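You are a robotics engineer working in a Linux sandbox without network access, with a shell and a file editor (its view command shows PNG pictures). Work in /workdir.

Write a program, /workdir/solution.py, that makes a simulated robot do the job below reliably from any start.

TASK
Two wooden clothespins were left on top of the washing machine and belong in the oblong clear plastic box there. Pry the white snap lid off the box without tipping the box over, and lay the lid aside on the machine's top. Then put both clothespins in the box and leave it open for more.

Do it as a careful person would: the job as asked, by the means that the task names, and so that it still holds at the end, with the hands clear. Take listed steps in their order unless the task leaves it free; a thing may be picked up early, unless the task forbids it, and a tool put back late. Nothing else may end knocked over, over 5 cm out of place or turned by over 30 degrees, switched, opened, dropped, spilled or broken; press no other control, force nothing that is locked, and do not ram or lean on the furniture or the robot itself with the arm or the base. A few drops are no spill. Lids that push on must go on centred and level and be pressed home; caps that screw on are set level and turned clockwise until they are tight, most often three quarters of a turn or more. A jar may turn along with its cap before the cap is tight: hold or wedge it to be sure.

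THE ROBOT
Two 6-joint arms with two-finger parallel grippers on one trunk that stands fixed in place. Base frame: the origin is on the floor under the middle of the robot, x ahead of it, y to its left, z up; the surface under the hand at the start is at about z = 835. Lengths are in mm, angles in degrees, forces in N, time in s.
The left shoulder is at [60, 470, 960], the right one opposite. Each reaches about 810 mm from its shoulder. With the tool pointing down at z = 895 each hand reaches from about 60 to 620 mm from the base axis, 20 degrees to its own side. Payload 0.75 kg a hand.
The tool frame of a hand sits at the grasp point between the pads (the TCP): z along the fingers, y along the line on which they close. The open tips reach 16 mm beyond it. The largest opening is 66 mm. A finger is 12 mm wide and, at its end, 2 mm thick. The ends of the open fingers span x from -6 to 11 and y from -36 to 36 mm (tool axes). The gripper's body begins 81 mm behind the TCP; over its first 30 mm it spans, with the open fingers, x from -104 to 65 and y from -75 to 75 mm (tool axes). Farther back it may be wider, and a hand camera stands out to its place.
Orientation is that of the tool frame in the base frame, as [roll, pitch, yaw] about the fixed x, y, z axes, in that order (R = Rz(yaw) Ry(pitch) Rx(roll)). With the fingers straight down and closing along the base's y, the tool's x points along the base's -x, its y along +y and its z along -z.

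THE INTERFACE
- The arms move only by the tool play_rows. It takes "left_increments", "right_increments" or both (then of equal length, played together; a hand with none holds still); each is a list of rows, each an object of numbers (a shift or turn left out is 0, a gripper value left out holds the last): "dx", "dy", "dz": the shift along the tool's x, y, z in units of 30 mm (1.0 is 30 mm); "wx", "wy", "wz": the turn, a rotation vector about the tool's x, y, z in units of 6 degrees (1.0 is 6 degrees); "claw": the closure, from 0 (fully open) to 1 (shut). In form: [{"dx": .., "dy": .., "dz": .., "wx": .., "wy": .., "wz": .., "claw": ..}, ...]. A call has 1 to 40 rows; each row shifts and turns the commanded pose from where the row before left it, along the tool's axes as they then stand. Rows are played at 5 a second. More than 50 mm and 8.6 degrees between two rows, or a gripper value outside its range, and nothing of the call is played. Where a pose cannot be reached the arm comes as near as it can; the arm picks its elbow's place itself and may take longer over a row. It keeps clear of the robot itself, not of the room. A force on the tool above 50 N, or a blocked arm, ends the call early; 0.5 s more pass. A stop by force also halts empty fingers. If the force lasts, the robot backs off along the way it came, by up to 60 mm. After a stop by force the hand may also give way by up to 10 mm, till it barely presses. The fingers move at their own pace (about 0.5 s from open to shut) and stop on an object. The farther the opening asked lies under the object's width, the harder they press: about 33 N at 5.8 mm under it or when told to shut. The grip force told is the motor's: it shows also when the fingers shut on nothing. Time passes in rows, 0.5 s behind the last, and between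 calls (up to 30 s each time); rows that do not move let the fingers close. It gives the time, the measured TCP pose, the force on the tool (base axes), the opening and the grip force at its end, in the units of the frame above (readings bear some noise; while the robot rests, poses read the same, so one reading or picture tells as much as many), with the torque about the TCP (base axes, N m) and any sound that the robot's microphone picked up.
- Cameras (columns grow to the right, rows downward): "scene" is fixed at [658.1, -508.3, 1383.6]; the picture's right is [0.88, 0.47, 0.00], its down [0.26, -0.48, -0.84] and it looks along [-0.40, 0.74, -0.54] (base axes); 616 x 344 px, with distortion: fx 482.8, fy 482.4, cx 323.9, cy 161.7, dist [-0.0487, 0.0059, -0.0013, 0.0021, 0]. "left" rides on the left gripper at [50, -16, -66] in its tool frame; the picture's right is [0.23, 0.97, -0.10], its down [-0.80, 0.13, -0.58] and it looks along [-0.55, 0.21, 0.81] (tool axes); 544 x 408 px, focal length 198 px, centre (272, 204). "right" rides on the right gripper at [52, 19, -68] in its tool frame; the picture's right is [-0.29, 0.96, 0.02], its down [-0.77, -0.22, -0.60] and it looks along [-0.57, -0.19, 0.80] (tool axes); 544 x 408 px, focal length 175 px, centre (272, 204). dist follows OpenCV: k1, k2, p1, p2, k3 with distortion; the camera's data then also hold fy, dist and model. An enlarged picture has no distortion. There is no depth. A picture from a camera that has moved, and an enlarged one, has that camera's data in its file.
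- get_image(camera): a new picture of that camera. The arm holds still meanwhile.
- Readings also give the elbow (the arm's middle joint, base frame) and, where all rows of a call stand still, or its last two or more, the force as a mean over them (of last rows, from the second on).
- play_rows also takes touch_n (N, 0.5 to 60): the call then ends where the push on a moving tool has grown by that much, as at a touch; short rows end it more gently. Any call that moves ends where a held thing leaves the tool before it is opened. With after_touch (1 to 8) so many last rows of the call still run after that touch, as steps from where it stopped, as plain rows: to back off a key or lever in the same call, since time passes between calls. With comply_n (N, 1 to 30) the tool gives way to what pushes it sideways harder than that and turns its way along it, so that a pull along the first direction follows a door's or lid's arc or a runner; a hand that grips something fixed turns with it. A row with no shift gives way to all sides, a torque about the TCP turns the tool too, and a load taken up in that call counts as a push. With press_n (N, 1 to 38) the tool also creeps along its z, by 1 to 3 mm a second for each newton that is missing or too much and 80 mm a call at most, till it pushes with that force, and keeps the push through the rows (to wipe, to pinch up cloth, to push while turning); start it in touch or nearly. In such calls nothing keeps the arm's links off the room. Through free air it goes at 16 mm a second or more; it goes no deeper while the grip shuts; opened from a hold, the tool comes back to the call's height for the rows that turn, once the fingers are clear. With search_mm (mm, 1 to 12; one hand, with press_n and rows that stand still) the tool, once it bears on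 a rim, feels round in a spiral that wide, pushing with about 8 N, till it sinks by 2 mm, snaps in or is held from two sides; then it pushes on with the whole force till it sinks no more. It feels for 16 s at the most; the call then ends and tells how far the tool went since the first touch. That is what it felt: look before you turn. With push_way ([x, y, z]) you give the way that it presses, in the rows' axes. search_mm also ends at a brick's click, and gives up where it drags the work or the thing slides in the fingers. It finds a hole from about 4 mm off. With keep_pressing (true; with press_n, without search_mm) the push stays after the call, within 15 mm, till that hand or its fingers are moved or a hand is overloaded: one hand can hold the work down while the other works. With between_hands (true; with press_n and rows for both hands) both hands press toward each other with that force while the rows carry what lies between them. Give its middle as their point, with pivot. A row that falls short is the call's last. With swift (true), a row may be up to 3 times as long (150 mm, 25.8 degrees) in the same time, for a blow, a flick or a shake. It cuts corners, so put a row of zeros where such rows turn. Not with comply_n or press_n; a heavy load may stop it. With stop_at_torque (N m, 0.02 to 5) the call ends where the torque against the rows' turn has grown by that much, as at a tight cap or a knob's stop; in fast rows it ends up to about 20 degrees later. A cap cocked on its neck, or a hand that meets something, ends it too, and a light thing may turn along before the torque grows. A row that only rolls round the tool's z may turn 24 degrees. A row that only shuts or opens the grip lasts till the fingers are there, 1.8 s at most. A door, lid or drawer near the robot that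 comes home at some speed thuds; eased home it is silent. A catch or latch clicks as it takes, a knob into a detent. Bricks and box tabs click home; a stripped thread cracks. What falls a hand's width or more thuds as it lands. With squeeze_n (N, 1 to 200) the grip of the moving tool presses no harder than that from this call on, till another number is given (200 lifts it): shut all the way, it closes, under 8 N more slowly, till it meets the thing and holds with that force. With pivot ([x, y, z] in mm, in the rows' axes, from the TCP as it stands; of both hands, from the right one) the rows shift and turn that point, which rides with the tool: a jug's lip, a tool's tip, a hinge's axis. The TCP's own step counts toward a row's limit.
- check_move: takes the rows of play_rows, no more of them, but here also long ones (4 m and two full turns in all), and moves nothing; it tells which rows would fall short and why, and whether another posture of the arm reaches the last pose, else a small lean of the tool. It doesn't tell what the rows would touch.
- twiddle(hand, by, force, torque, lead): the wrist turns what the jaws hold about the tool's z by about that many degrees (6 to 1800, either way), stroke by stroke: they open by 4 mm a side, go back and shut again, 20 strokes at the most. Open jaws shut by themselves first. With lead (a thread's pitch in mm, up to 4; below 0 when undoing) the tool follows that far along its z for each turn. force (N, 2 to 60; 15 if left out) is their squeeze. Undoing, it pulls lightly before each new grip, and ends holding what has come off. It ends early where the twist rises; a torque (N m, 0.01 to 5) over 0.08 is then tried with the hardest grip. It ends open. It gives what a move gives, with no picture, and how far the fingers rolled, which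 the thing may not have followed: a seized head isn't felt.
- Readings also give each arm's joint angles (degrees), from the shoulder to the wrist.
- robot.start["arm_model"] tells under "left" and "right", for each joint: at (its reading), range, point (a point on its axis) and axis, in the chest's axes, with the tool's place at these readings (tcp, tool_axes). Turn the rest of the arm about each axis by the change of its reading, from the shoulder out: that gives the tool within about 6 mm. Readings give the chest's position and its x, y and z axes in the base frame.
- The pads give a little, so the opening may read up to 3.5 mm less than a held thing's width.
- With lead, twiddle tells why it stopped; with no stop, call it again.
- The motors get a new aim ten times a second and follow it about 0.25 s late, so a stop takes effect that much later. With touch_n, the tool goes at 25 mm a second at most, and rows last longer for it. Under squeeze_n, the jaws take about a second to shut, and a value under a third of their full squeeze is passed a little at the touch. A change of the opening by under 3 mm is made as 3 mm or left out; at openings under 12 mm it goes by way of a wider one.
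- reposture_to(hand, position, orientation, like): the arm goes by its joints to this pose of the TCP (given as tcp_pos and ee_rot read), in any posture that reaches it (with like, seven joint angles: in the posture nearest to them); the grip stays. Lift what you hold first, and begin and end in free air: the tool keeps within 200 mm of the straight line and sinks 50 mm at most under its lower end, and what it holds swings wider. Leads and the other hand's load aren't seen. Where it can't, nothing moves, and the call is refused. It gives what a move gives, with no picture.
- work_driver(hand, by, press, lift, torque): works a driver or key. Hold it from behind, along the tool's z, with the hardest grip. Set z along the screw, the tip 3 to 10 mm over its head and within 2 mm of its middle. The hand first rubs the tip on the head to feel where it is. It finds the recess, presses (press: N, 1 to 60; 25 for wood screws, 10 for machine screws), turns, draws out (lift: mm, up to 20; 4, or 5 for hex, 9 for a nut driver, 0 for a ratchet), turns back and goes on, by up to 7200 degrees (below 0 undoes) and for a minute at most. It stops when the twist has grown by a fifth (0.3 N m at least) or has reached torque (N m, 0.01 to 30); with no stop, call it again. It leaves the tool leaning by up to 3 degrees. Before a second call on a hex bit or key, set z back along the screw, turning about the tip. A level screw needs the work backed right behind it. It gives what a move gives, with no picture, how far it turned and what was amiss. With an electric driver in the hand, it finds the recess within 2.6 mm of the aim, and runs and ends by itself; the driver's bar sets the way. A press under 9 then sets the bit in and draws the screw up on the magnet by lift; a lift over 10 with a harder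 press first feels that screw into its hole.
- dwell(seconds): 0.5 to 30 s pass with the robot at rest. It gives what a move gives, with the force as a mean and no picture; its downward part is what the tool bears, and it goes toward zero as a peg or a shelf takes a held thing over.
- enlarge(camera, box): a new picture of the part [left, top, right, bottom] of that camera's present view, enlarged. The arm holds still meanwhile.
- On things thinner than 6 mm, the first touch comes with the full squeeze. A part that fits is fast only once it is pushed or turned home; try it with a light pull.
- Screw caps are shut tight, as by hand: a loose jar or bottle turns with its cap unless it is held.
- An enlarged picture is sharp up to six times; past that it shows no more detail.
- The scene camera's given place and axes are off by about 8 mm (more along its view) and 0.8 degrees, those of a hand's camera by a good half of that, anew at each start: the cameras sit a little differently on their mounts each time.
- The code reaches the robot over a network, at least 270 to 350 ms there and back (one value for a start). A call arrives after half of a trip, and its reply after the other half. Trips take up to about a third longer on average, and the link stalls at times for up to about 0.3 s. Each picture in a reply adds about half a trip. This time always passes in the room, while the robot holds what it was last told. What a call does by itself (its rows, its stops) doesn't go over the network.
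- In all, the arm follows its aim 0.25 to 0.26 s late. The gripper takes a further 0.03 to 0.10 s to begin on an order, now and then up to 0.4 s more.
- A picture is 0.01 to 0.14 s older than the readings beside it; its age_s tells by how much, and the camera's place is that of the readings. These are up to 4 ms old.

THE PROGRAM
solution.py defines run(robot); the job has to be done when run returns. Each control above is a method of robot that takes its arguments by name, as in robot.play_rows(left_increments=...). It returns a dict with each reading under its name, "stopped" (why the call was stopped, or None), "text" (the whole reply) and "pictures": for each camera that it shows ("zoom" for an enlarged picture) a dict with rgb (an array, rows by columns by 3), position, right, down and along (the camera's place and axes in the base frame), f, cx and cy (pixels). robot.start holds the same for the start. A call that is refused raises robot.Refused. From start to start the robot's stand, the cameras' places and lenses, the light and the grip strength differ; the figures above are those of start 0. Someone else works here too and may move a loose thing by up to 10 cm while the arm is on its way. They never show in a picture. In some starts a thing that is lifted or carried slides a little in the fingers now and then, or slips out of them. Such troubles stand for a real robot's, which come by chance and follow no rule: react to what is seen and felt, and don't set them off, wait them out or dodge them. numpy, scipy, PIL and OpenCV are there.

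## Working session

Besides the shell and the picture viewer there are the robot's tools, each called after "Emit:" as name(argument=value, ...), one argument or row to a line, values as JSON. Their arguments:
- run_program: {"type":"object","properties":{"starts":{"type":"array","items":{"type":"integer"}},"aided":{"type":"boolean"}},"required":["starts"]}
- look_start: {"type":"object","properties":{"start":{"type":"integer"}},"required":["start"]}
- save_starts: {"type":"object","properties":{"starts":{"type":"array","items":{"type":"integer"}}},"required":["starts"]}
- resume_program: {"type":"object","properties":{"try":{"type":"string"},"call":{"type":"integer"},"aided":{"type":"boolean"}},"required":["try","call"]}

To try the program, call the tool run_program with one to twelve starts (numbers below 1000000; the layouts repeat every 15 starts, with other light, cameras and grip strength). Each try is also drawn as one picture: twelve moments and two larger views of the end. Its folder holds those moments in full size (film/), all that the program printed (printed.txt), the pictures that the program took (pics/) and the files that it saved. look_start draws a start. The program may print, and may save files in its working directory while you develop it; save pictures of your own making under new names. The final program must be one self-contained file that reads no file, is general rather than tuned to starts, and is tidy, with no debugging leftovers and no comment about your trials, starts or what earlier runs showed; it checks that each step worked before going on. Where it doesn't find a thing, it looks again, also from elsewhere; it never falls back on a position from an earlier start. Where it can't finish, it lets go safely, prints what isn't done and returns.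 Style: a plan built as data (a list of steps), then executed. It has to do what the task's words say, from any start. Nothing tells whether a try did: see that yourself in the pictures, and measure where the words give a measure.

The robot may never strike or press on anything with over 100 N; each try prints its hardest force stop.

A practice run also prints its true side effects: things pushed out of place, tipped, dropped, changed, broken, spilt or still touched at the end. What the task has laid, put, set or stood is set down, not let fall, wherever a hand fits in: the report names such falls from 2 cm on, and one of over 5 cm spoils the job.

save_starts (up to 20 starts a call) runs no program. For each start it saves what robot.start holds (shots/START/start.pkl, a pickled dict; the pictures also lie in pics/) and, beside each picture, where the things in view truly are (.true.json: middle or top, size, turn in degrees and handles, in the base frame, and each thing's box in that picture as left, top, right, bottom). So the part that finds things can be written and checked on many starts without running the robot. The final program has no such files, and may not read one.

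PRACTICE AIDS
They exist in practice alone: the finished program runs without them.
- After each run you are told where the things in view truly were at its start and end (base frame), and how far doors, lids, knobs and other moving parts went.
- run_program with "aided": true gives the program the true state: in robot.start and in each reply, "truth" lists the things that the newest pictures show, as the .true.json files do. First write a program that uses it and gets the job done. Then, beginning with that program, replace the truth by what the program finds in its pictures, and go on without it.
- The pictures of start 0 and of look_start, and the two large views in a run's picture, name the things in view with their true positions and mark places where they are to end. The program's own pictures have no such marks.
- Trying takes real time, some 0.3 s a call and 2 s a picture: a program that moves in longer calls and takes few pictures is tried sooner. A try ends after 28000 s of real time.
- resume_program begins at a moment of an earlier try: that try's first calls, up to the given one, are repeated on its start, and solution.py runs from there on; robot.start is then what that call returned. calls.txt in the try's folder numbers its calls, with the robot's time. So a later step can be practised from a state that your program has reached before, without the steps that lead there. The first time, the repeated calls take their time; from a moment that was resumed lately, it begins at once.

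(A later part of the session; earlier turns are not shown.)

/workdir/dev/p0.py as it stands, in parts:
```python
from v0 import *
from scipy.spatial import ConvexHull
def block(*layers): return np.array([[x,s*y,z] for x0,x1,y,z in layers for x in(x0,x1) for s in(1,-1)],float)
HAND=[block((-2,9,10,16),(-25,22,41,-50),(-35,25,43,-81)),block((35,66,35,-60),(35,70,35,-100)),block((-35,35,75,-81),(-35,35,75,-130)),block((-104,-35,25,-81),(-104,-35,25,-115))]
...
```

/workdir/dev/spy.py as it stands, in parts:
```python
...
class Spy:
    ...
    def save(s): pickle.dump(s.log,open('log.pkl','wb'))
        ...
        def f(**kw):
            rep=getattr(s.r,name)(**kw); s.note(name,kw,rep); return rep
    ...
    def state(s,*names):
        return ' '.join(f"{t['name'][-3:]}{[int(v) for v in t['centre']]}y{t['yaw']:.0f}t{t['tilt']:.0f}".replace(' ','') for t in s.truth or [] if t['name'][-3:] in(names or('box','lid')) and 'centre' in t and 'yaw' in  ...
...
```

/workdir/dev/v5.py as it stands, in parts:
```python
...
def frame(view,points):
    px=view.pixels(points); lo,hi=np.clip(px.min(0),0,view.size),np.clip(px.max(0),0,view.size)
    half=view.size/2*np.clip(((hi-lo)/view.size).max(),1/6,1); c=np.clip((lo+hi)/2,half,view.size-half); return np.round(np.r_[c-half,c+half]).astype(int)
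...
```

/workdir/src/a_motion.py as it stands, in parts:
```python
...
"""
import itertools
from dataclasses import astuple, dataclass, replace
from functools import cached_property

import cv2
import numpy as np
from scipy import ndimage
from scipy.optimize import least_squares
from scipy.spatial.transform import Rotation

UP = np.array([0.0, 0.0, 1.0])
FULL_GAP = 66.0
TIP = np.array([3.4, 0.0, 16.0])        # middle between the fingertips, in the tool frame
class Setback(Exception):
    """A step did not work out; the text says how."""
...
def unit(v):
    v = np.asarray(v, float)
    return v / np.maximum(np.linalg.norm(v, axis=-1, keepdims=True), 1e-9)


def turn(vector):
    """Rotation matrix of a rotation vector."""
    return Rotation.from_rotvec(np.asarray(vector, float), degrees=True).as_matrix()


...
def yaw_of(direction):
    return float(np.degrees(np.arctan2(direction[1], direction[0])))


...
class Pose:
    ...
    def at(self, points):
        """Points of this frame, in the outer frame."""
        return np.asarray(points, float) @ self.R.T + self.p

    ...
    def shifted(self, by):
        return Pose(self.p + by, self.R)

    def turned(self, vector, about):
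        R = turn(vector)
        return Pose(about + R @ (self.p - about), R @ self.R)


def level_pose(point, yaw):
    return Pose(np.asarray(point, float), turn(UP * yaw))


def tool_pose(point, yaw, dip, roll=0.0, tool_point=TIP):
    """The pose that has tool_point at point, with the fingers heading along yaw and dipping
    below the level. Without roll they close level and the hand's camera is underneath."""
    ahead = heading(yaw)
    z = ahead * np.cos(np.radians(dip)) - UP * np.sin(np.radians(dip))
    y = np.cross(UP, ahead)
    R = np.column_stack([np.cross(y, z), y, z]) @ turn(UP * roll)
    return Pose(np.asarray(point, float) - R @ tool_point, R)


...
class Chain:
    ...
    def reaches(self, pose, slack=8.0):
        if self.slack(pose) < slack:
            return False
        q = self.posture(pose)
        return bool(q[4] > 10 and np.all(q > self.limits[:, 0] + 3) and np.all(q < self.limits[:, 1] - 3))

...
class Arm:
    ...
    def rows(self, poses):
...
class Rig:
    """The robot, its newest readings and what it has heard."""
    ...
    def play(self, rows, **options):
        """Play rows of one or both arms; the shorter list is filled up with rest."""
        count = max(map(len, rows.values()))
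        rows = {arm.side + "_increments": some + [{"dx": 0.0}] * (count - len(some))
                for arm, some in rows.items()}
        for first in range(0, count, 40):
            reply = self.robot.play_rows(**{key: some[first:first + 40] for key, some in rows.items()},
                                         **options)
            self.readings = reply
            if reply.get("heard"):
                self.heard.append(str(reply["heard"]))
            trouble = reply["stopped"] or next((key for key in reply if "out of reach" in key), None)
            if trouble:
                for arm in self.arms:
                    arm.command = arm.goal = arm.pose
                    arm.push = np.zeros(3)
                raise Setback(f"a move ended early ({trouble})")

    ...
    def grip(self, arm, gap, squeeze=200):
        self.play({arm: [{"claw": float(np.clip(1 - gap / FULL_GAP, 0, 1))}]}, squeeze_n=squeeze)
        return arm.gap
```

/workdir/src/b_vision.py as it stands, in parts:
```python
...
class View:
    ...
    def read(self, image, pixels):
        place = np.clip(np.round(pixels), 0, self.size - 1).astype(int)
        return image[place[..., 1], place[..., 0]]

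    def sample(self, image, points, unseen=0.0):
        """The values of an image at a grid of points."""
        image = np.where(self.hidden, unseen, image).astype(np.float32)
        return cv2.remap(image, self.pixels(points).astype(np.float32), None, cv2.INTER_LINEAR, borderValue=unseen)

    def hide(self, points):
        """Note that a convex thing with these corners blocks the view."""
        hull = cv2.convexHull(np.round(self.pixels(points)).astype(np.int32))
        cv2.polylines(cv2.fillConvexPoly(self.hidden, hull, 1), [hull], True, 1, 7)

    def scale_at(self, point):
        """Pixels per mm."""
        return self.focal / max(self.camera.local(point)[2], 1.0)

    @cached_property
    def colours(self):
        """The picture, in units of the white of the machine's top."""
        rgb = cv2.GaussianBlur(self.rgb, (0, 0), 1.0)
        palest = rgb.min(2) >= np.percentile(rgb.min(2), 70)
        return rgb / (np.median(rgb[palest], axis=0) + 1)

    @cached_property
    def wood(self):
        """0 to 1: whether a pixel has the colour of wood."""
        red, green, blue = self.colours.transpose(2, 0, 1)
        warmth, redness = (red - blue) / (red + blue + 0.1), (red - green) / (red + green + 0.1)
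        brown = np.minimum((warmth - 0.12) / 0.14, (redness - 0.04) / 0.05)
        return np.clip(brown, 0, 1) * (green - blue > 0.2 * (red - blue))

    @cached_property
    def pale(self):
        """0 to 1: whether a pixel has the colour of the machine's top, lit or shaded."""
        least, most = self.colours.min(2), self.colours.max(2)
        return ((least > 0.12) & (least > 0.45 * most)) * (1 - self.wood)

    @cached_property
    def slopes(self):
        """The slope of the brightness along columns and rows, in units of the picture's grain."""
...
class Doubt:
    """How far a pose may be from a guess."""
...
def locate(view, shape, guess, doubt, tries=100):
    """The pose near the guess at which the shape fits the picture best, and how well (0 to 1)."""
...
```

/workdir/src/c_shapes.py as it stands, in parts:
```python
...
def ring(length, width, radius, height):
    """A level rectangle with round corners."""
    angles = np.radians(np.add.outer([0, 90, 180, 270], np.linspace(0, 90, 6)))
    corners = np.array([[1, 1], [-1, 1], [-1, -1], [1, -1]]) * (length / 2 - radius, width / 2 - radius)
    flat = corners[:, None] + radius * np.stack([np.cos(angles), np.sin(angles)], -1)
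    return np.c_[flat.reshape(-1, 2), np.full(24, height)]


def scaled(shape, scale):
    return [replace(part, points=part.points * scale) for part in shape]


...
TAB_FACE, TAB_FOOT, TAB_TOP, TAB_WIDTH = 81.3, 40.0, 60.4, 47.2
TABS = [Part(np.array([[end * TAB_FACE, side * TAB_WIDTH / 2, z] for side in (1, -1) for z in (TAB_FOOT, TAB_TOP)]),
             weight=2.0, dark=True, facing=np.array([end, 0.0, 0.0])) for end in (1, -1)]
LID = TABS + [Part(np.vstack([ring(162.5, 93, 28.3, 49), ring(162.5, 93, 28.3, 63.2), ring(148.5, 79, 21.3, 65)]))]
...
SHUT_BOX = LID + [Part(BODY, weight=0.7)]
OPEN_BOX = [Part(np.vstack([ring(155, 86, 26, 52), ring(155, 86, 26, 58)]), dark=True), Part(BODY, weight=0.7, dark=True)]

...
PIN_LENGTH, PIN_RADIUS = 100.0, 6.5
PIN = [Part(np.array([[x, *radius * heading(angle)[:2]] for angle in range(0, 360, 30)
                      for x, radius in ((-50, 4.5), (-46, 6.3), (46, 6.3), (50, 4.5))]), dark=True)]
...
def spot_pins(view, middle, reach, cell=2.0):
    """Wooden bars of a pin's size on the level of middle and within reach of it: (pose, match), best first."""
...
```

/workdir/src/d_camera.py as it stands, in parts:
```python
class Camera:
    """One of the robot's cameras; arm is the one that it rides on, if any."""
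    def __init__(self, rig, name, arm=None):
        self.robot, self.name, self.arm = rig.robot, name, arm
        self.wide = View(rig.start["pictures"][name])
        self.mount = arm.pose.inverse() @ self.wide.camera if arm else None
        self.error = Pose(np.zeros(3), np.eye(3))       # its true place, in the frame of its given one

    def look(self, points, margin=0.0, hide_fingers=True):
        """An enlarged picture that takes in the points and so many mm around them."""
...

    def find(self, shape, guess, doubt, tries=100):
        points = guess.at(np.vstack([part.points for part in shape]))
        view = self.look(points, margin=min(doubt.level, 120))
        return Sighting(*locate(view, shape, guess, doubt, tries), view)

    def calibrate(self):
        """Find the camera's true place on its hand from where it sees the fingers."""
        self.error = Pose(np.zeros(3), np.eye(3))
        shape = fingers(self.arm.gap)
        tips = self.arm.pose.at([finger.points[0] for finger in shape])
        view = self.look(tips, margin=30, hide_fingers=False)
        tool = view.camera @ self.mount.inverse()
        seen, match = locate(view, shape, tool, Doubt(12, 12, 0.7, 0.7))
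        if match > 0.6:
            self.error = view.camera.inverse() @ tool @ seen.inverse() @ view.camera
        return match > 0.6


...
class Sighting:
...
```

View /workdir/dev/m1.png

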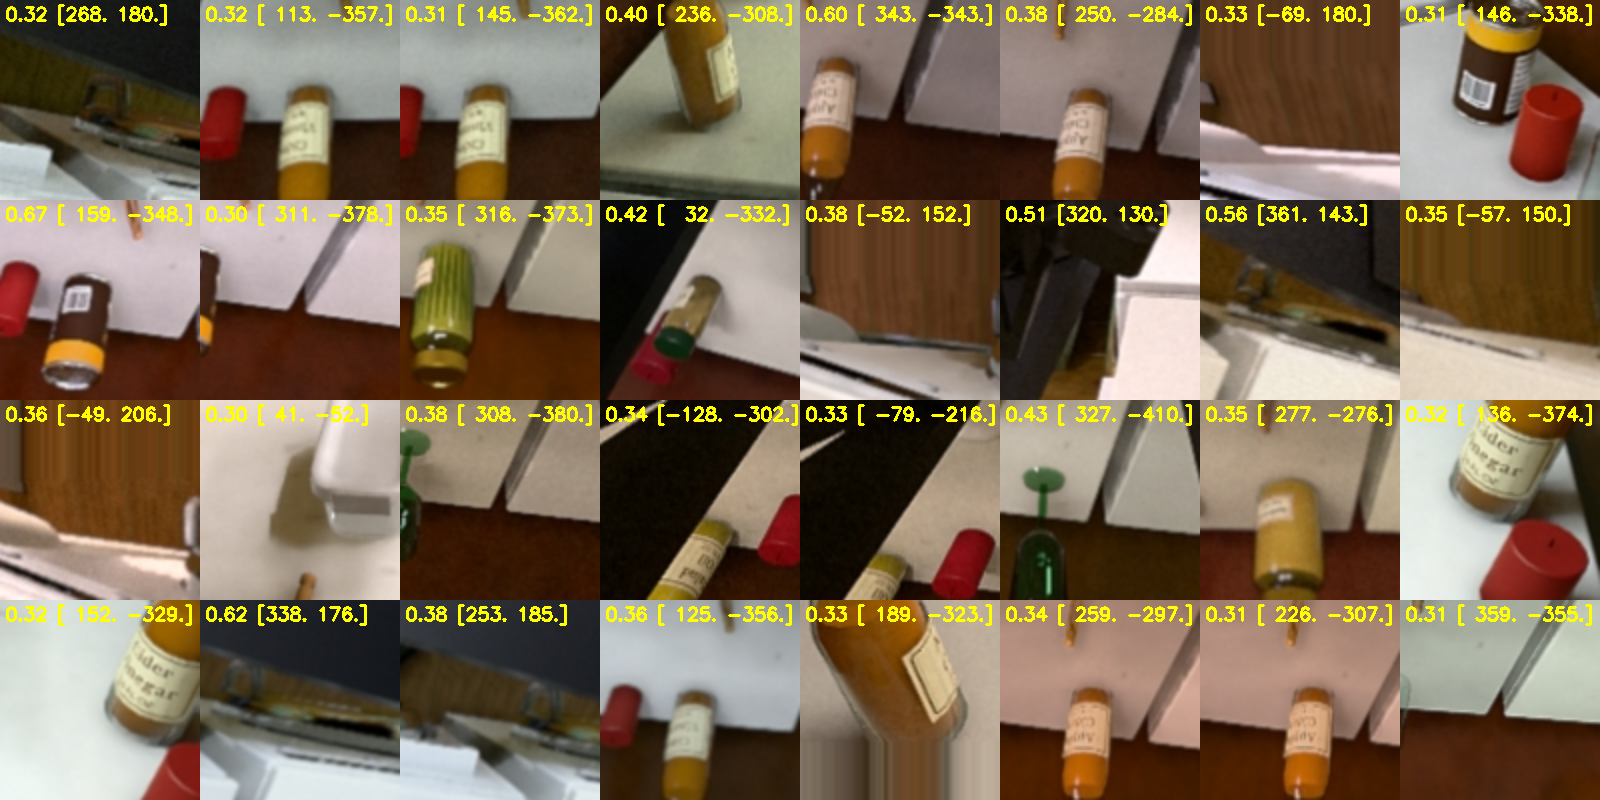

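```bash
cd /workdir && cat > src/e_planner.py <<'E'


# ---------------------------------------------------------------- how to take a pin and put it in

def block(*layers):
    """Corners of a part of the hand, from layers (x from, x to, half width, z)."""
    return np.array([[x, side * y, z] for *span, y, z in layers for x in span for side in (1, -1)], float)


HAND = [block((-2, 9, 10, 16), (-25, 22, 41, -50), (-35, 25, 43, -81)),         # fingers
        block((35, 66, 35, -60), (35, 70, 35, -100)),                           # camera
        block((-35, 35, 75, -81), (-35, 35, 75, -130)),                         # rail
        block((-104, -35, 25, -81), (-104, -35, 25, -115))]                     # bracket
HAND_FACES = [ConvexHull(corners).equations for corners in HAND]


def traced(loop, count=80):
    """Points evenly spread along a closed line."""
    loop = np.vstack([loop, loop[:1]])
    way = np.r_[0, np.cumsum(np.linalg.norm(np.diff(loop, axis=0), axis=1))]
    return np.column_stack([np.interp(np.linspace(0, way[-1], count), way, axis) for axis in loop.T])


RIM_POINTS = np.vstack([traced(ring(141, 72, 20, RIM)), traced(ring(155, 86, 26, RIM)), traced(ring(148, 80, 24, 35))])
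LID_POINTS = traced(ring(162, 93, 28, 63))
PIN_POINTS = np.linspace([-50, 0, PIN_RADIUS], [50, 0, PIN_RADIUS], 15)


def clearance(tool, points):
    """How far the points are from a hand at that pose."""
    local = tool.local(points)
    return min((local @ faces[:, :3].T + faces[:, 3]).max(1).min() for faces in HAND_FACES)


def strain(arm, tool, room):
    """The cost of a pose that leaves the hand so little room or stretches the arm."""
    return max(12 - room, 0) + max(4 - room, 0) + max(14 - arm.chain.slack(tool), 0) ** 2 / 6


@dataclass(frozen=True)
class Choice:
    cost: float
    tool: Pose                          # in the frame of the pin or the box


def cheapest(arm, frame, choices):
    for choice in sorted(choices, key=lambda choice: choice.cost)[:5]:
        if choice.cost < HOPELESS and arm.chain.reaches(frame @ choice.tool, slack=2):
            return choice
    return Choice(np.inf, None)


HOPELESS = 40.0


@dataclass(frozen=True)
class Grip:
    """A way to hold a pin: near the end that points back to the arm, which leans over from there."""
    arm: Arm
    dip: float
    offset: float

    @property
    def tool(self):
        return tool_pose([-self.offset, 0, -4], 0, self.dip)

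    def pick(self, pin, obstacles):
        """How to come down on a lying pin; the hand may lean sideways."""
        choices, table = [], pin.p[2] - PIN_RADIUS
        side = np.sign(pin.R[:, 1] @ (pin.p - self.arm.chain.shoulder))
        for lean in (0, 8, 15, 21, 27, 33):
            tool = self.tool.turned([side * lean, 0, 0], np.zeros(3))
            room = min(clearance(pin @ tool, obstacles), (pin @ tool).at(np.vstack(HAND[1:]))[:, 2].min() - table)
            choices.append(Choice(strain(self.arm, pin @ tool, room) + (lean / 9) ** 2, tool))
        return cheapest(self.arm, pin, choices)

    def place(self, box, scale):
        """How to lay the pin in the box, far end first; the fingers are too wide to reach the floor."""
        choices, rest, tool = [], FLOOR + PIN_RADIUS, self.tool
        for slope, lean, back in itertools.product((9, 13, 17, 21), (0, 8, 16, 24), (-12, -4, 4, 12)):
            rise = np.sin(np.radians(slope))
            drop = PIN_LENGTH / 2 * rise
            depth = RIM * scale - rest - drop - self.offset * rise
            middle = np.array([back * self.arm.sign, -1.3 * depth * np.tan(np.radians(lean)), rest + drop])
            pin = Pose(middle, turn([-lean, 0, 0]) @ turn(UP * 90 * (1 + self.arm.sign)) @ turn([0, slope, 0]))
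            cost = strain(self.arm, box @ pin @ tool, clearance(pin @ tool, RIM_POINTS * scale))
            choices.append(Choice(cost + 0.9 * (drop - 8) + 0.05 * lean + 0.1 * abs(back), pin @ tool))
        return cheapest(self.arm, box, choices)


def facing_away(pin, arm):
    """The pin's pose with its x pointing away from the arm's shoulder."""
    return pin if pin.R[:, 0] @ (pin.p - arm.chain.shoulder) > 0 else pin.turned(UP * 180, pin.p)
E
cat > src/f_job.py <<'E'


# ---------------------------------------------------------------- the job

WORK_AREA = level_pose([450, -30, 845], 90), Doubt(200, 25, 35, 0.7)
LEVER_TIP = np.array([8.2, 33.0, 16.0])         # the corner of the lower finger that pries
STROKES = [("roll", 8), ("roll", 12), ("pitch", 12), ("roll", 16), ("pitch", 17), ("roll", 20), ("pitch", 21)]
PIN_GAP = 28.0


class Job:
    """The steps of the job and what they have found out."""

    def __init__(self, robot):
        self.rig = Rig(robot)
        self.left, self.right = self.arms = self.rig.arms
        self.scene = Camera(self.rig, "scene")
        self.eye = {arm: Camera(self.rig, arm.side, arm) for arm in self.arms}
        self.scale = 1.0                # of the things, against their shapes
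        self.box = self.lid = self.spot = self.pin = self.grip = None
        self.seen = {}                  # the box as each hand sees it
        self.other_pins = []
        self.false_pins = []
        self.put_back = {}              # for a hand that carries something: its way to set that down
        self.wood_in_box = 0.0

    # ------------------------------------------------------------ shared moves and looks

    def shape(self, shape):
        return scaled(shape, self.scale)

    def hold(self, back=0.0, up=0.0, dip=39.0):
        """The right hand at the lid's right tab, in the box's frame."""
        return tool_pose([-72.5 * self.scale - back, 0, 33 * self.scale + up], 0, dip)

    def lever(self, back=0.0, up=0.0, dip=17.0, yaw=12.0):
        """The left hand with its lower finger under the lid's left tab, in the box's frame."""
        return tool_pose([72 * self.scale + back, 3, 31.5 * self.scale + up], 180 + yaw, dip, -90, LEVER_TIP)

    def raised(self, pose, height):
        """The pose with the fingertips at least so high over the machine."""
        return pose.shifted(UP * max(self.box.p[2] + height - pose.at(TIP)[2], 0.0))

    def park(self, *arms):
        """Draw the hands out and up, and take them to their own sides."""
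        ways = {}
        for arm in arms or self.arms:
            pose, place = arm.pose, tool_pose([230, 250 * arm.sign, 1060], 0, 90)
            if np.linalg.norm(pose.p - place.p) < 25:
                continue
            ways[arm] = [place]
            if self.box and pose.p[2] < self.box.p[2] + 140:
                if pose.R[2, 2] > -0.7:
                    pose = pose.shifted(-35 * unit(pose.R[:, 2] * (1, 1, 0)))
                ways[arm] = [pose, self.raised(pose, 140), place]
        if ways:
            self.rig.move(ways)

    def let_go(self):
        """Set down what the hands carry, open them and take them clear."""
        for arm in self.arms:
            arm.push = np.zeros(3)
        for arm in self.arms:
            way = self.put_back.pop(arm, None)
            with suppress(Setback):
                if way and arm.gap > 6:
                    self.rig.move({arm: way}, step=8, free=False)
            with suppress(Setback):
                self.rig.grip(arm, arm.gap + 10)
        for arm in self.arms * 2:
            with suppress(Setback):
                self.park(arm)

    def cameras(self):
        """The scene camera, then the hands' cameras from several places over the machine."""
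        self.park()
        yield self.scene
        for x, y in ((360, 70), (420, 170)):
            for arm, other in (self.arms, self.arms[::-1]):
                self.park(other)
                self.rig.move({arm: tool_pose([x, y * arm.sign, 1040], 0, 85)})
                self.rig.grip(arm, FULL_GAP)
                yield self.eye[arm]

    def sight(self, arm, shape, guess, doubt, tries=100, behind=()):
        sighting = self.eye[arm].find(shape, guess, doubt, tries, behind)
        if sighting.match < 0.4:
            raise Setback(f"the {arm.side} hand's camera does not see it where it was")
        return sighting

    # ------------------------------------------------------------ the lid

    @property
    def lid_is_loose(self):
        sounds = re.findall("pop|snap", " ".join(self.rig.heard))
        return sounds[-1:] == ["pop"]

    def prepare_hands(self):
        for arm, eye in self.eye.items():
            if arm.gap < FULL_GAP - 3:
                self.rig.grip(arm, FULL_GAP)
            if not eye.calibrated:
                eye.calibrate()

    def find_box(self):
        for camera in itertools.chain([self.scene], self.cameras()):
            sighting = camera.find(self.shape(SHUT_BOX), *WORK_AREA, tries=700)
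            if sighting.match > 0.45:
                self.box, self.overview = levelled(sighting.pose), sighting
                return
        raise Setback("no camera shows the box")

    def choose_spot(self):
        """A free place for the lid, close by on the right hand's side; in the box's frame."""
        view, box = self.overview.view, self.overview.pose
        foot = np.stack([*np.meshgrid(np.arange(-105, 100, 5), np.arange(-65, 66, 5)), np.zeros((27, 41))], -1)

        def cost(spot):
            taken = view.sample(1 - view.pale, box.at(foot + spot), unseen=0.1).mean()
            slack = self.right.chain.slack(self.box @ self.hold(up=-35).shifted(spot))
            return 4000 * taken + 5 * max(20 - slack, 0) + np.linalg.norm(spot - (-60, -100, 0))

        behind = [(x, -122, 0) for x in range(-160, 1, 20)]
        beside = [(-190, y, 0) for y in range(-100, 1, 20)]
        in_front = [(x, 122, 0) for x in range(-120, 1, 40)]
        self.spot = min(np.array(behind + beside + in_front, float), key=cost)

    def close_in(self):
        """Bring the hands up to the box's ends; the way they go gives the size of what they see."""
        left, right, shape = self.left, self.right, self.shape(SHUT_BOX)
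        self.rig.move({right: self.box @ self.hold(85, 115), left: self.box @ self.lever(85, 90, 21, 0)})
        self.prepare_hands()
        far = {arm: self.sight(arm, shape, self.box, Doubt(35, 35, 8, 5), 200) for arm in self.arms}
        if np.linalg.norm(far[left].pose.p - far[right].pose.p) > 65:
            raise Setback("the hands see the box in different places")
        self.rig.move({right: far[right].pose @ self.hold(32, 6), left: far[left].pose @ self.lever(35, 8, 21, 0)},
                      step=15)
        near = {arm: self.sight(arm, shape, far[arm].pose, Doubt(15, 15, 1.5, 1)) for arm in self.arms}
        ratios = []
        for arm in self.arms:
            eyes = [sighting.view.camera.p for sighting in (far[arm], near[arm])]
            tabs = [sighting.pose.at([arm.sign * TAB_FACE, 0, 50]) for sighting in (far[arm], near[arm])]
            way = eyes[1] - eyes[0]
            ratios.append(np.linalg.norm(way) / np.linalg.norm(way - (tabs[1] - tabs[0])))
        before, self.scale = self.scale, float(np.clip(self.scale * np.mean(ratios), 0.9, 1.1))
        for arm, sighting in near.items():
            eye = sighting.view.camera.p
            self.seen[arm] = Pose(eye + (sighting.pose.p - eye) * self.scale / before, sighting.pose.R)
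        self.box = Pose(np.mean([pose.p for pose in self.seen.values()], axis=0), self.box.R)

    def check_tab_held(self):
        if abs(self.right.gap - TAB_WIDTH * self.scale) > 5.5:
            raise Setback("the fingers do not hold the tab")

    def hold_tab(self):
        box = self.seen[self.right]
        self.rig.move({self.right: [box @ self.hold(15), box @ self.hold()]}, step=5, free=False)
        self.rig.grip(self.right, 0)
        self.check_tab_held()

    def pry(self):
        """Lever under the left tab, harder each time, while the right hand pushes back."""
        left, right, move = self.left, self.right, self.rig.move
        steady, box = right.goal, self.seen[left]
        for stroke, force in STROKES:
            if self.lid_is_loose:
                return
            move({left: box @ self.lever(30, 5)}, step=12)
            box = self.seen[left] = self.sight(left, self.shape(SHUT_BOX), box, Doubt(15, 10, 5, 3)).pose
            dip = 15 if stroke == "roll" else 11
            hooked, seated = box @ self.lever(3, 15, dip), box @ self.lever(-1, 13, dip)
            move({left: [box @ self.lever(18, 1), box @ self.lever(3, 1)]}, step=5, free=False)
            move({left: hooked}, step=3, free=False)
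            left.push, right.push = -force * self.box.R[:, 0], force * self.box.R[:, 0]
            move({left: seated, right: steady}, step=4, free=False)
            if not self.lid_is_loose:
                rolled = seated.turned(-22 * box.R[:, 0], seated.at(LEVER_TIP))
                move({left: rolled if stroke == "roll" else box @ self.lever(-1, 13, dip + 14)}, step=8, free=False)
            left.push = right.push = np.zeros(3)
            move({left: [hooked, box @ self.lever(4, 1), box @ self.lever(30, 1)], right: steady}, step=8, free=False)
            self.check_tab_held()
        if not self.lid_is_loose:
            raise Setback("the lid did not pop")

    def lift_lid(self):
        """Raise the far end first, so that the fingertips can come out from under the box's rim."""
        left, right, box = self.left, self.right, self.seen[self.right]
        tipped = self.hold().turned([0, -11, 0], np.array([-76, 0, 45]) * self.scale)
        way = [box @ pose for pose in (tipped, tipped.shifted([-8, 0, 12]), self.hold(10, 36, 35))]
        self.put_back[right] = way[::-1] + [right.goal]
        self.rig.move({right: way, left: self.seen[left] @ self.lever(55, 10)}, step=5, free=False)
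        self.check_tab_held()
        lid = self.seen[left].at(self.shape(LID)[-1].points + (-10, 0, 33))
        self.sight(left, self.shape(OPEN_BOX), self.seen[left], Doubt(15, 6, 5, 2), behind=[lid])

    def lay_lid_aside(self):
        right, spot = self.right, self.box.R @ self.spot * self.scale
        box = self.seen[right].shifted(spot)
        down = box @ self.hold(0, -33 * self.scale - 3, 42)
        self.put_back[right] = way = [right.goal.shifted(spot), down]
        self.rig.move({right: way[0], self.left: self.seen[self.left] @ self.lever(70, 90)}, step=12)
        self.check_tab_held()
        self.rig.move({right: down}, step=6, free=False)
        self.check_tab_held()
        self.rig.grip(right, FULL_GAP)
        del self.put_back[right]
        self.rig.move({right: box @ self.hold(30, -15, 46)}, step=10, free=False)
        self.lid = self.box.shifted(spot - UP * TAB_FOOT * self.scale)

    def check_box_open(self):
        for camera in self.cameras():
            box = camera.find(self.shape(OPEN_BOX), self.box, Doubt(35, 20, 10, 1 + 3 * bool(camera.arm)), 200)
            lid = camera.find(self.shape(LID), self.lid, Doubt(35, 20, 15, 1 + 3 * bool(camera.arm)), 200)
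            if box.match > 0.35:
                return
        raise Setback("no camera shows the open box")

    # ------------------------------------------------------------ the pins

    def loose_pins(self, camera):
        """The pins that a camera sees outside the box, surest first."""
        middle = self.box.at([60, -60, PIN_RADIUS])
        found = []
        for pin, match in spot_pins(camera.look(middle + ring(440, 560, 100, 0)), middle, 290):
            distance = np.linalg.norm(pin.p - self.box.p)
            inside = np.all(np.abs(self.box.local(pin.p)[:2]) < (75, 45))
            known_false = any(np.linalg.norm(pin.p - place) < 25 for place in self.false_pins)
            merit = match - 0.003 * max(distance - 260, 0) - 0.3 * known_false
            if merit > 0.42 and not inside:
                found.append((merit, pin))
        return [pin for _, pin in sorted(found, key=lambda entry: -entry[0])]

    def find_pin(self):
        for camera in self.cameras():
            pins = sorted(self.loose_pins(camera)[:2], key=lambda pin: pin.p[0])
            if pins:
                self.pin, *self.other_pins = pins
                return
        raise Setback("no camera shows a clothespin outside the box")

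    @property
    def obstacles(self):
        return np.vstack([self.box.at(RIM_POINTS * self.scale), self.lid.at(LID_POINTS * self.scale),
                          *(pin.at(PIN_POINTS) for pin in self.other_pins)])

    def choose_grip(self):
        def cost(grip):
            picking = grip.pick(facing_away(self.pin, grip.arm), self.obstacles).cost
            return picking + (grip.place(self.box, self.scale).cost if picking < np.inf else 0)

        grips = [Grip(*values) for values in itertools.product(self.arms, (88, 80, 72, 64, 57, 52, 48, 44), (30, 16))]
        self.grip = min(grips, key=cost)
        if cost(self.grip) == np.inf:
            self.false_pins.append(self.pin.p)
            raise Setback("neither hand reaches it")
        self.pin = facing_away(self.pin, self.grip.arm)

    def sight_pin(self, guess, doubt):
        """The pin as the hand over it sees it."""
        view = self.eye[self.grip.arm].look(guess.at(PIN_POINTS), margin=doubt.level + 10)
        found = spot_pins(view, guess.p, doubt.level)
        if found:
            rough, _ = max(found, key=lambda entry: entry[1] + abs(entry[0].R[:, 0] @ guess.R[:, 0]))
            if rough.R[:, 0] @ guess.R[:, 0] < 0:
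                rough = rough.turned(UP * 180, rough.p)
            pin, match = locate(view.of_wood(), self.shape(PIN), rough, doubt, 60)
            if match > 0.45:
                return pin
        self.false_pins.append(guess.p)
        raise Setback("the hand's camera does not see it where it was")

    def pick_pin(self):
        arm, move = self.grip.arm, self.rig.move
        self.park(*(other for other in self.arms if other is not arm))
        tool = self.pin @ self.grip.pick(self.pin, self.obstacles).tool
        move({arm: [tool.shifted(UP * 130), tool.shifted(UP * 70)]})
        self.rig.grip(arm, FULL_GAP)
        pin = self.sight_pin(self.pin, Doubt(45, 25, 6, 4))
        choice = self.grip.pick(levelled(pin), self.obstacles + pin.p - self.pin.p)
        if choice.tool is None:
            raise Setback("the hand does not reach it")
        move({arm: (levelled(pin) @ choice.tool).shifted(UP * 28)}, step=12)
        pin = self.sight_pin(pin, Doubt(20, 12, 4, 4))
        tool = levelled(pin, about=[-self.grip.offset, 0, 0]) @ choice.tool
        self.rig.grip(arm, PIN_GAP)
        move({arm: [tool.shifted(UP * 16), tool.shifted(UP * -5)]}, step=5, free=False)
        self.rig.grip(arm, 0)
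        self.put_back[arm] = [tool.shifted(UP * 100), tool]
        self.check_pin_held()
        move({arm: tool.shifted(UP * 90)}, step=12)
        self.check_pin_held()

    def check_pin_held(self):
        if not 5 < self.grip.arm.gap < 18:
            raise Setback("the fingers do not hold the clothespin")

    def stow_pin(self):
        arm, move, shape = self.grip.arm, self.rig.move, self.shape(OPEN_BOX)
        held = self.grip.tool.local(self.shape(PIN)[0].points * (1.15, 1.6, 1.6))
        box, tool = self.box, self.grip.place(self.box, self.scale).tool
        for offset, doubt in (([25 * arm.sign, 0, 75], Doubt(35, 25, 10, 5)), ([0, 0, 42], Doubt(10, 10, 2, 1.5))):
            move({arm: box @ tool.shifted(offset)}, step=14)
            self.check_pin_held()
            box = self.sight(arm, shape, box, doubt, 150, behind=[arm.pose.at(held)]).pose
            tool = self.grip.place(box, self.scale).tool or tool
        self.put_back[arm] = [box @ tool]
        move({arm: [box @ tool.shifted(UP * 30), box @ tool.shifted(UP * -2)]}, step=5, free=False)
        self.check_pin_held()
        self.rig.grip(arm, 2 * PIN_RADIUS + 8)
        del self.put_back[arm]
        move({arm: [box @ tool.shifted(UP * 45), box @ tool.shifted([15 * arm.sign, 0, 85])]}, step=10, free=False)
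        self.seen[arm] = box

    def check_pin_in_box(self):
        arm = self.grip.arm
        floor = np.stack([*np.meshgrid(np.arange(-74, 75), np.arange(-38, 39)), np.full((77, 149), 10)], -1)
        floor = self.seen[arm].at(floor * self.scale)
        self.rig.grip(arm, FULL_GAP)
        view = self.eye[arm].look(floor.reshape(-1, 3)[::50], margin=25)
        before, self.wood_in_box = self.wood_in_box, view.sample(view.wood, floor).sum()
        if self.wood_in_box - before < 0.25 * PIN_LENGTH * 2 * PIN_RADIUS:
            raise Setback("the box shows no more wood than before")
E
cat > src/g_plan.py <<'E'


# ---------------------------------------------------------------- the plan

@dataclass(frozen=True)
class Step:
    goal: str                           # after a setback, the work on a goal begins anew
    text: str
    action: Callable[[Job], None]


LID_STEPS = [("get the hands and their cameras ready", Job.prepare_hands),
             ("find the box", Job.find_box),
             ("choose a free place for the lid", Job.choose_spot),
             ("bring the hands to the box's ends", Job.close_in),
             ("take hold of the lid's right tab", Job.hold_tab),
             ("pry the lid loose", Job.pry),
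             ("lift the lid off", Job.lift_lid),
             ("lay the lid aside", Job.lay_lid_aside),
             ("see that the box is open", Job.check_box_open)]
PIN_STEPS = [("find a clothespin", Job.find_pin),
             ("choose a hand and a grip", Job.choose_grip),
             ("pick the clothespin up", Job.pick_pin),
             ("lay the clothespin in the box", Job.stow_pin),
             ("see the clothespin lie in the box", Job.check_pin_in_box)]
PLAN = [*(Step("lid off and laid aside", *step) for step in LID_STEPS),
        *(Step("first clothespin in the box", *step) for step in PIN_STEPS),
        *(Step("second clothespin in the box", *step) for step in PIN_STEPS),
        Step("hands clear", "take the hands clear", Job.park)]
TRIES_PER_GOAL = 5


def run(robot):
    job, goals = Job(robot), [step.goal for step in PLAN]
    index, setbacks = 0, Counter()
    while index < len(PLAN):
        step = PLAN[index]
        try:
            step.action(job)
            index += 1
        except Setback as setback:
            print(f"Could not {step.text}: {setback}.")
            job.let_go()
            setbacks[step.goal] += 1
            if setbacks[step.goal] == TRIES_PER_GOAL:
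                print("Not done: " + "; ".join(dict.fromkeys(goals[index:-1] or goals[-1:])) + ".")
                return
            index = goals.index(step.goal)
    print("Done: the lid lies beside the box and both clothespins are in it.")
E
python - <<'E'
p='src/a_motion.py'; s=open(p).read()
s=s.replace('''import itertools
from dataclasses import astuple, dataclass, replace
from functools import cached_property
''','''import copy
import itertools
import re
from collections import Counter
from contextlib import suppress
from dataclasses import astuple, dataclass, replace
from functools import cached_property
from typing import Callable
''').replace('''from scipy import ndimage
from scipy.optimize import least_squares
''','''from scipy.spatial import ConvexHull
''').replace('''def tool_pose(''','''def levelled(pose, about=(0.0, 0.0, 0.0)):
    """The pose without its tilt; its point about stays in place."""
    R = turn(UP * yaw_of(pose.R[:, 0]))
    return Pose(pose.at(about) - R @ about, R)


def tool_pose(''').replace('''            reply = self.robot.play_rows(**{key: some[first:first + 40] for key, some in rows.items()},
                                         **options)
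            self.readings = reply
            if reply.get("heard"):
                self.heard.append(str(reply["heard"]))
            trouble = reply["stopped"] or next((key for key in reply if "out of reach" in key), None)
''','''            try:
                self.readings = reply = self.robot.play_rows(
                    **{key: some[first:first + 40] for key, some in rows.items()}, **options)
                self.heard.append(str(reply.get("heard") or ""))
                trouble = reply["stopped"] or next((key for key in reply if "out of reach" in key), None)
            except self.robot.Refused as refusal:
                trouble = f"refused: {refusal}"
''')
open(p,'w').write(s)
p='src/b_vision.py'; s=open(p).read()
s=s.replace('''    @cached_property
    def slopes(self):
        """The slope of the brightness along columns and rows, in units of the picture's grain."""
        light = np.log(cv2.GaussianBlur(self.rgb.mean(2), (0, 0), 1.0) + 25)
        slopes = np.stack(np.gradient(light)[::-1], -1)
        grain = np.median(np.linalg.norm(slopes, axis=-1)[light > np.median(light)])
''','''    @cached_property
    def light(self):
        return np.log(cv2.GaussianBlur(self.rgb.mean(2), (0, 0), 1.0) + 25)

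    def of_wood(self):
        """The same view with only the wood dark, so that shadows have no edges."""
        view = copy.copy(self)
        view.light = -0.03 * cv2.GaussianBlur(self.wood, (0, 0), 1.5)
        return view

    @cached_property
    def slopes(self):
        """The slope of the brightness along columns and rows, in units of the picture's grain."""
        slopes = np.stack(np.gradient(self.light)[::-1], -1)
        grain = np.median(np.linalg.norm(slopes, axis=-1)[self.light >= np.median(self.light)])
''')
open(p,'w').write(s)
p='src/c_shapes.py'; s=open(p).read()
s=s.replace("TABS = [","FLOOR, RIM = 4.0, 58.0\nTABS = [",1).replace("ring(155, 86, 26, 58)","ring(155, 86, 26, RIM)")
open(p,'w').write(s)
p='src/d_camera.py'; s=open(p).read()
s=s.replace('''    def find(self, shape, guess, doubt, tries=100):
''','''    def find(self, shape, guess, doubt, tries=100, behind=()):
        """Look for a shape near the guess; behind lists the corners of things that cover it."""
''').replace('''        return Sighting(''','''        for corners in behind:
            view.hide(corners)
        return Sighting(''').replace('''        if match > 0.6:
''','''        self.calibrated = match > 0.6
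        if self.calibrated:
''').replace("        return match > 0.6\n","").replace('''its given one
''','''its given one
        self.calibrated = False
''')
open(p,'w').write(s)
E
cat > dev/full.py <<'E'
_run=run
def run(robot):
    global PLAN
    r=Spy(robot); out=open('out.txt','w'); jobs=[]
    def say(*a): print(*a,file=out,flush=True)
    def wrap(step):
        def act(job):
            r.tag=step.action.__name__; n=len(r.log); jobs.append(job); err=''
            try: step.action(job)
            except Setback as e: err='!! '+str(e)[:200]; raise
            finally:
                fits=[round(f['match'],2) for l in r.log[n:] for f in l[1].get('fits',[])]
                extra={'close_in':lambda:round(job.scale,3),'choose_spot':lambda:job.spot,'check_pin_in_box':lambda:round(job.wood_in_box),
                  'choose_grip':lambda:(job.grip.arm.side,job.grip.dip,job.grip.offset,round(job.grip.pick(job.pin,job.obstacles).cost,1),round(job.grip.place(job.box,job.scale).cost,1))}.get(r.tag,lambda:'')
                try: extra=extra()
                except Exception: extra=''
                say(f"#{n}-{len(r.log)-1} t{job.rig.readings['time']:.0f} {r.tag} f{r.n-len(fits)}{fits} {extra} gap {job.left.gap:.1f} {job.right.gap:.1f}",[l[3]['heard'] for l in r.log[n:] if l[3].get('heard')] or '',r.state('box','lid','pin') if r.tag in('hold_tab','pry','lift_lid','lay_lid_aside','pick_pin','stow_pin') else '',err)
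        return replace(step,action=act)
    PLAN=[wrap(s) for s in PLAN]
    try: _run(r)
    finally: r.save()
E
cat > dev/mk.sh <<'E'
cd /workdir; if [ "$1" = final ]; then cat src/[a-g]_*.py > solution.py; else cat src/[a-g]_*.py dev/spy.py dev/${1:-full}.py > solution.py; fi; python -c "import solution"
E
sh dev/mk.sh
```

```text
(no output)
```

Emit:
run_program(
  starts=[0,3,12],
  aided=true,
)

```text
start 0: the program ran to its end; ended at 152 s after 66 calls; force stops 0; side effects: none; picture: runs/019_start0/film.png
truly, at the start (base frame, mm): food box middle [416.0, -8.0, 877.0], turned 96.0 degrees; wooden clothespin middle [438.0, 168.0, 854.0], turned 96.0 degrees; wooden clothespin middle [534.0, 173.0, 854.0], turned -161.0 degrees; lid middle [416.0, -8.0, 906.0], turned 96.0 degrees; washing machine program dial middle [290.0, 4.0, 773.0], turned to -0.0 degrees (shut 0.0, open 315.0); washing machine power button middle [314.0, -149.0, 757.0], slid to -0.0 (shut 0.0, open 2.0); washing machine soap drawer middle [362.0, 193.0, 766.0], slid to 0.0 (shut 0.0, open 200.0); washing machine start button middle [325.0, -254.0, 757.0], slid to -0.0 (shut 0.0, open 2.0)
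truly, at the end (base frame, mm): food box middle [412.0, -8.0, 877.0], turned 96.0 degrees; wooden clothespin middle [438.0, 168.0, 854.0], turned 96.0 degrees; food box top [412.0, -8.0, 851.0], turned 96.0 degrees; wooden clothespin middle [534.0, 173.0, 854.0], turned -161.0 degrees; washing machine start button middle [325.0, -254.0, 757.0], slid to -0.0 (shut 0.0, open 2.0); washing machine soap drawer middle [362.0, 193.0, 766.0], slid to 0.0 (shut 0.0, open 200.0); washing machine power button middle [314.0, -149.0, 757.0], slid to -0.0 (shut 0.0, open 2.0); washing machine program dial middle [290.0, 4.0, 773.0], turned to -0.0 degrees (shut 0.0, open 315.0); lid middle [548.0, -92.0, 865.0], turned 97.0 degrees
truly, parts that move: washing machine program dial turns from 0 (shut) to 315 (open) degrees: -0 at the start, -0 to -0 on the way, -0 at the end; washing machine power button slides from 0 (shut) to 2 (open) mm: -0 at the start, -0 to -0 on the way, -0 at the end; washing machine soap drawer slides from 0 (shut) to 200 (open) mm: 0 at the start, 0 to 0 on the way, 0 at the end; washing machine start button slides from 0 (shut) to 2 (open) mm: -0 at the start, -0 to -0 on the way, -0 at the end; tumble dryer start button slides from 0 (shut) to 2 (open) mm: -0 at the start, -0 to -0 on the way, -0 at the end
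Could not pick the clothespin up: the hand's camera does not see it where it was.
Could not pick the clothespin up: the hand's camera does not see it where it was.
Could not pick the clothespin up: the fingers do not hold the clothespin.
Could not pick the clothespin up: the hand's camera does not see it where it was.
Could not pick the clothespin up: the hand's camera does not see it where it was.
Not done: first clothespin in the box; second clothespin in the box.

start 3: the program ran to its end; ended at 234 s after 102 calls; force stops 0; side effects: none; picture: runs/019_start3/film.png
truly, at the start (base frame, mm): food box middle [430.0, -175.0, 885.0], turned 84.0 degrees; wooden clothespin middle [487.0, -8.0, 862.0], turned 84.0 degrees; wooden clothespin middle [584.0, -25.0, 862.0], turned 179.0 degrees; lid middle [430.0, -175.0, 914.0], turned 84.0 degrees; washing machine power button middle [301.0, -293.0, 766.0], slid to -0.0 (shut 0.0, open 2.0); washing machine soap drawer middle [418.0, 32.0, 775.0], slid to 0.0 (shut 0.0, open 200.0); washing machine program dial middle [308.0, -138.0, 782.0], turned to -0.0 degrees (shut 0.0, open 315.0); white vinegar bottle middle [748.0, -391.0, 962.0], turned -142.0 degrees
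truly, at the end (base frame, mm): food box middle [431.0, -172.0, 885.0], turned 85.0 degrees; wooden clothespin middle [487.0, -8.0, 862.0], turned 84.0 degrees; food box top [431.0, -172.0, 859.0], turned 85.0 degrees; wooden clothespin middle [584.0, -25.0, 862.0], turned 179.0 degrees; washing machine power button middle [301.0, -293.0, 766.0], slid to -0.0 (shut 0.0, open 2.0); washing machine program dial middle [308.0, -138.0, 782.0], turned to -0.0 degrees (shut 0.0, open 315.0); tumble dryer start button middle [334.0, 231.0, 766.0], slid to -0.0 (shut 0.0, open 2.0); washing machine start button middle [290.0, -398.0, 766.0], slid to -0.0 (shut 0.0, open 2.0); lid middle [543.0, -272.0, 874.0], turned 87.0 degrees; tumble dryer program dial middle [352.0, 491.0, 782.0], turned to -0.0 degrees (shut 0.0, open 315.0); washing machine soap drawer middle [418.0, 32.0, 775.0], slid to 0.0 (shut 0.0, open 200.0)
truly, parts that move: washing machine power button slides from 0 (shut) to 2 (open) mm: -0 at the start, -0 to -0 on the way, -0 at the end; washing machine soap drawer slides from 0 (shut) to 200 (open) mm: 0 at the start, 0 to 0 on the way, 0 at the end; washing machine program dial turns from 0 (shut) to 315 (open) degrees: -0 at the start, -0 to -0 on the way, -0 at the end; tumble dryer start button slides from 0 (shut) to 2 (open) mm: -0 at the start, -0 to -0 on the way, -0 at the end; tumble dryer program dial turns from 0 (shut) to 315 (open) degrees: -0 at the start, -0 to -0 on the way, -0 at the end; washing machine start button slides from 0 (shut) to 2 (open) mm: -0 at the start, -0 to -0 on the way, -0 at the end
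Could not lift the lid off: the left hand's camera does not see it where it was.
Could not pick the clothespin up: the hand's camera does not see it where it was.
Could not pick the clothespin up: the hand's camera does not see it where it was.
Could not pick the clothespin up: the hand's camera does not see it where it was.
Could not pick the clothespin up: the hand's camera does not see it where it was.
Could not pick the clothespin up: the hand's camera does not see it where it was.
Not done: first clothespin in the box; second clothespin in the box.

start 12: the program ran to its end; ended at 183 s after 72 calls; force stops 0; side effects: none; picture: runs/019_start12/film.png
truly, at the start (base frame, mm): food box middle [480.0, -64.0, 880.0], turned 93.0 degrees; wooden clothespin middle [510.0, 111.0, 858.0], turned 93.0 degrees; wooden clothespin middle [605.0, 119.0, 858.0], turned -166.0 degrees; lid middle [480.0, -64.0, 908.0], turned 93.0 degrees; washing machine program dial middle [355.0, -46.0, 778.0], turned to -0.0 degrees (shut 0.0, open 315.0); washing machine power button middle [372.0, -200.0, 762.0], slid to -0.0 (shut 0.0, open 2.0); washing machine soap drawer middle [436.0, 140.0, 771.0], slid to 0.0 (shut 0.0, open 200.0); washing machine start button middle [378.0, -305.0, 762.0], slid to -0.0 (shut 0.0, open 2.0)
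truly, at the end (base frame, mm): food box middle [477.0, -62.0, 880.0], turned 93.0 degrees; wooden clothespin middle [510.0, 111.0, 858.0], turned 93.0 degrees; food box top [477.0, -62.0, 855.0], turned 93.0 degrees; wooden clothespin middle [605.0, 119.0, 858.0], turned -166.0 degrees; washing machine power button middle [372.0, -200.0, 762.0], slid to -0.0 (shut 0.0, open 2.0); washing machine start button middle [378.0, -305.0, 762.0], slid to -0.0 (shut 0.0, open 2.0); tumble dryer power button middle [315.0, 428.0, 762.0], slid to -0.0 (shut 0.0, open 2.0); washing machine program dial middle [355.0, -46.0, 778.0], turned to -0.0 degrees (shut 0.0, open 315.0); washing machine soap drawer middle [436.0, 140.0, 771.0], slid to 0.0 (shut 0.0, open 200.0)
truly, parts that move: washing machine program dial turns from 0 (shut) to 315 (open) degrees: -0 at the start, -0 to -0 on the way, -0 at the end; washing machine power button slides from 0 (shut) to 2 (open) mm: -0 at the start, -0 to -0 on the way, -0 at the end; washing machine soap drawer slides from 0 (shut) to 200 (open) mm: 0 at the start, 0 to 0 on the way, 0 at the end; washing machine start button slides from 0 (shut) to 2 (open) mm: -0 at the start, -0 to -0 on the way, -0 at the end; tumble dryer start button slides from 0 (shut) to 2 (open) mm: -0 at the start, -0 to -0 on the way, -0 at the end; tumble dryer power button slides from 0 (shut) to 2 (open) mm: -0 at the start, -0 to -0 on the way, -0 at the end
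Could not pick the clothespin up: the hand's camera does not see it where it was.
Could not pick the clothespin up: the hand's camera does not see it where it was.
Could not pick the clothespin up: the hand's camera does not see it where it was.
Could not pick the clothespin up: the hand's camera does not see it where it was.
Could not pick the clothespin up: the hand's camera does not see it where it was.
Not done: first clothespin in the box; second clothespin in the box.
```

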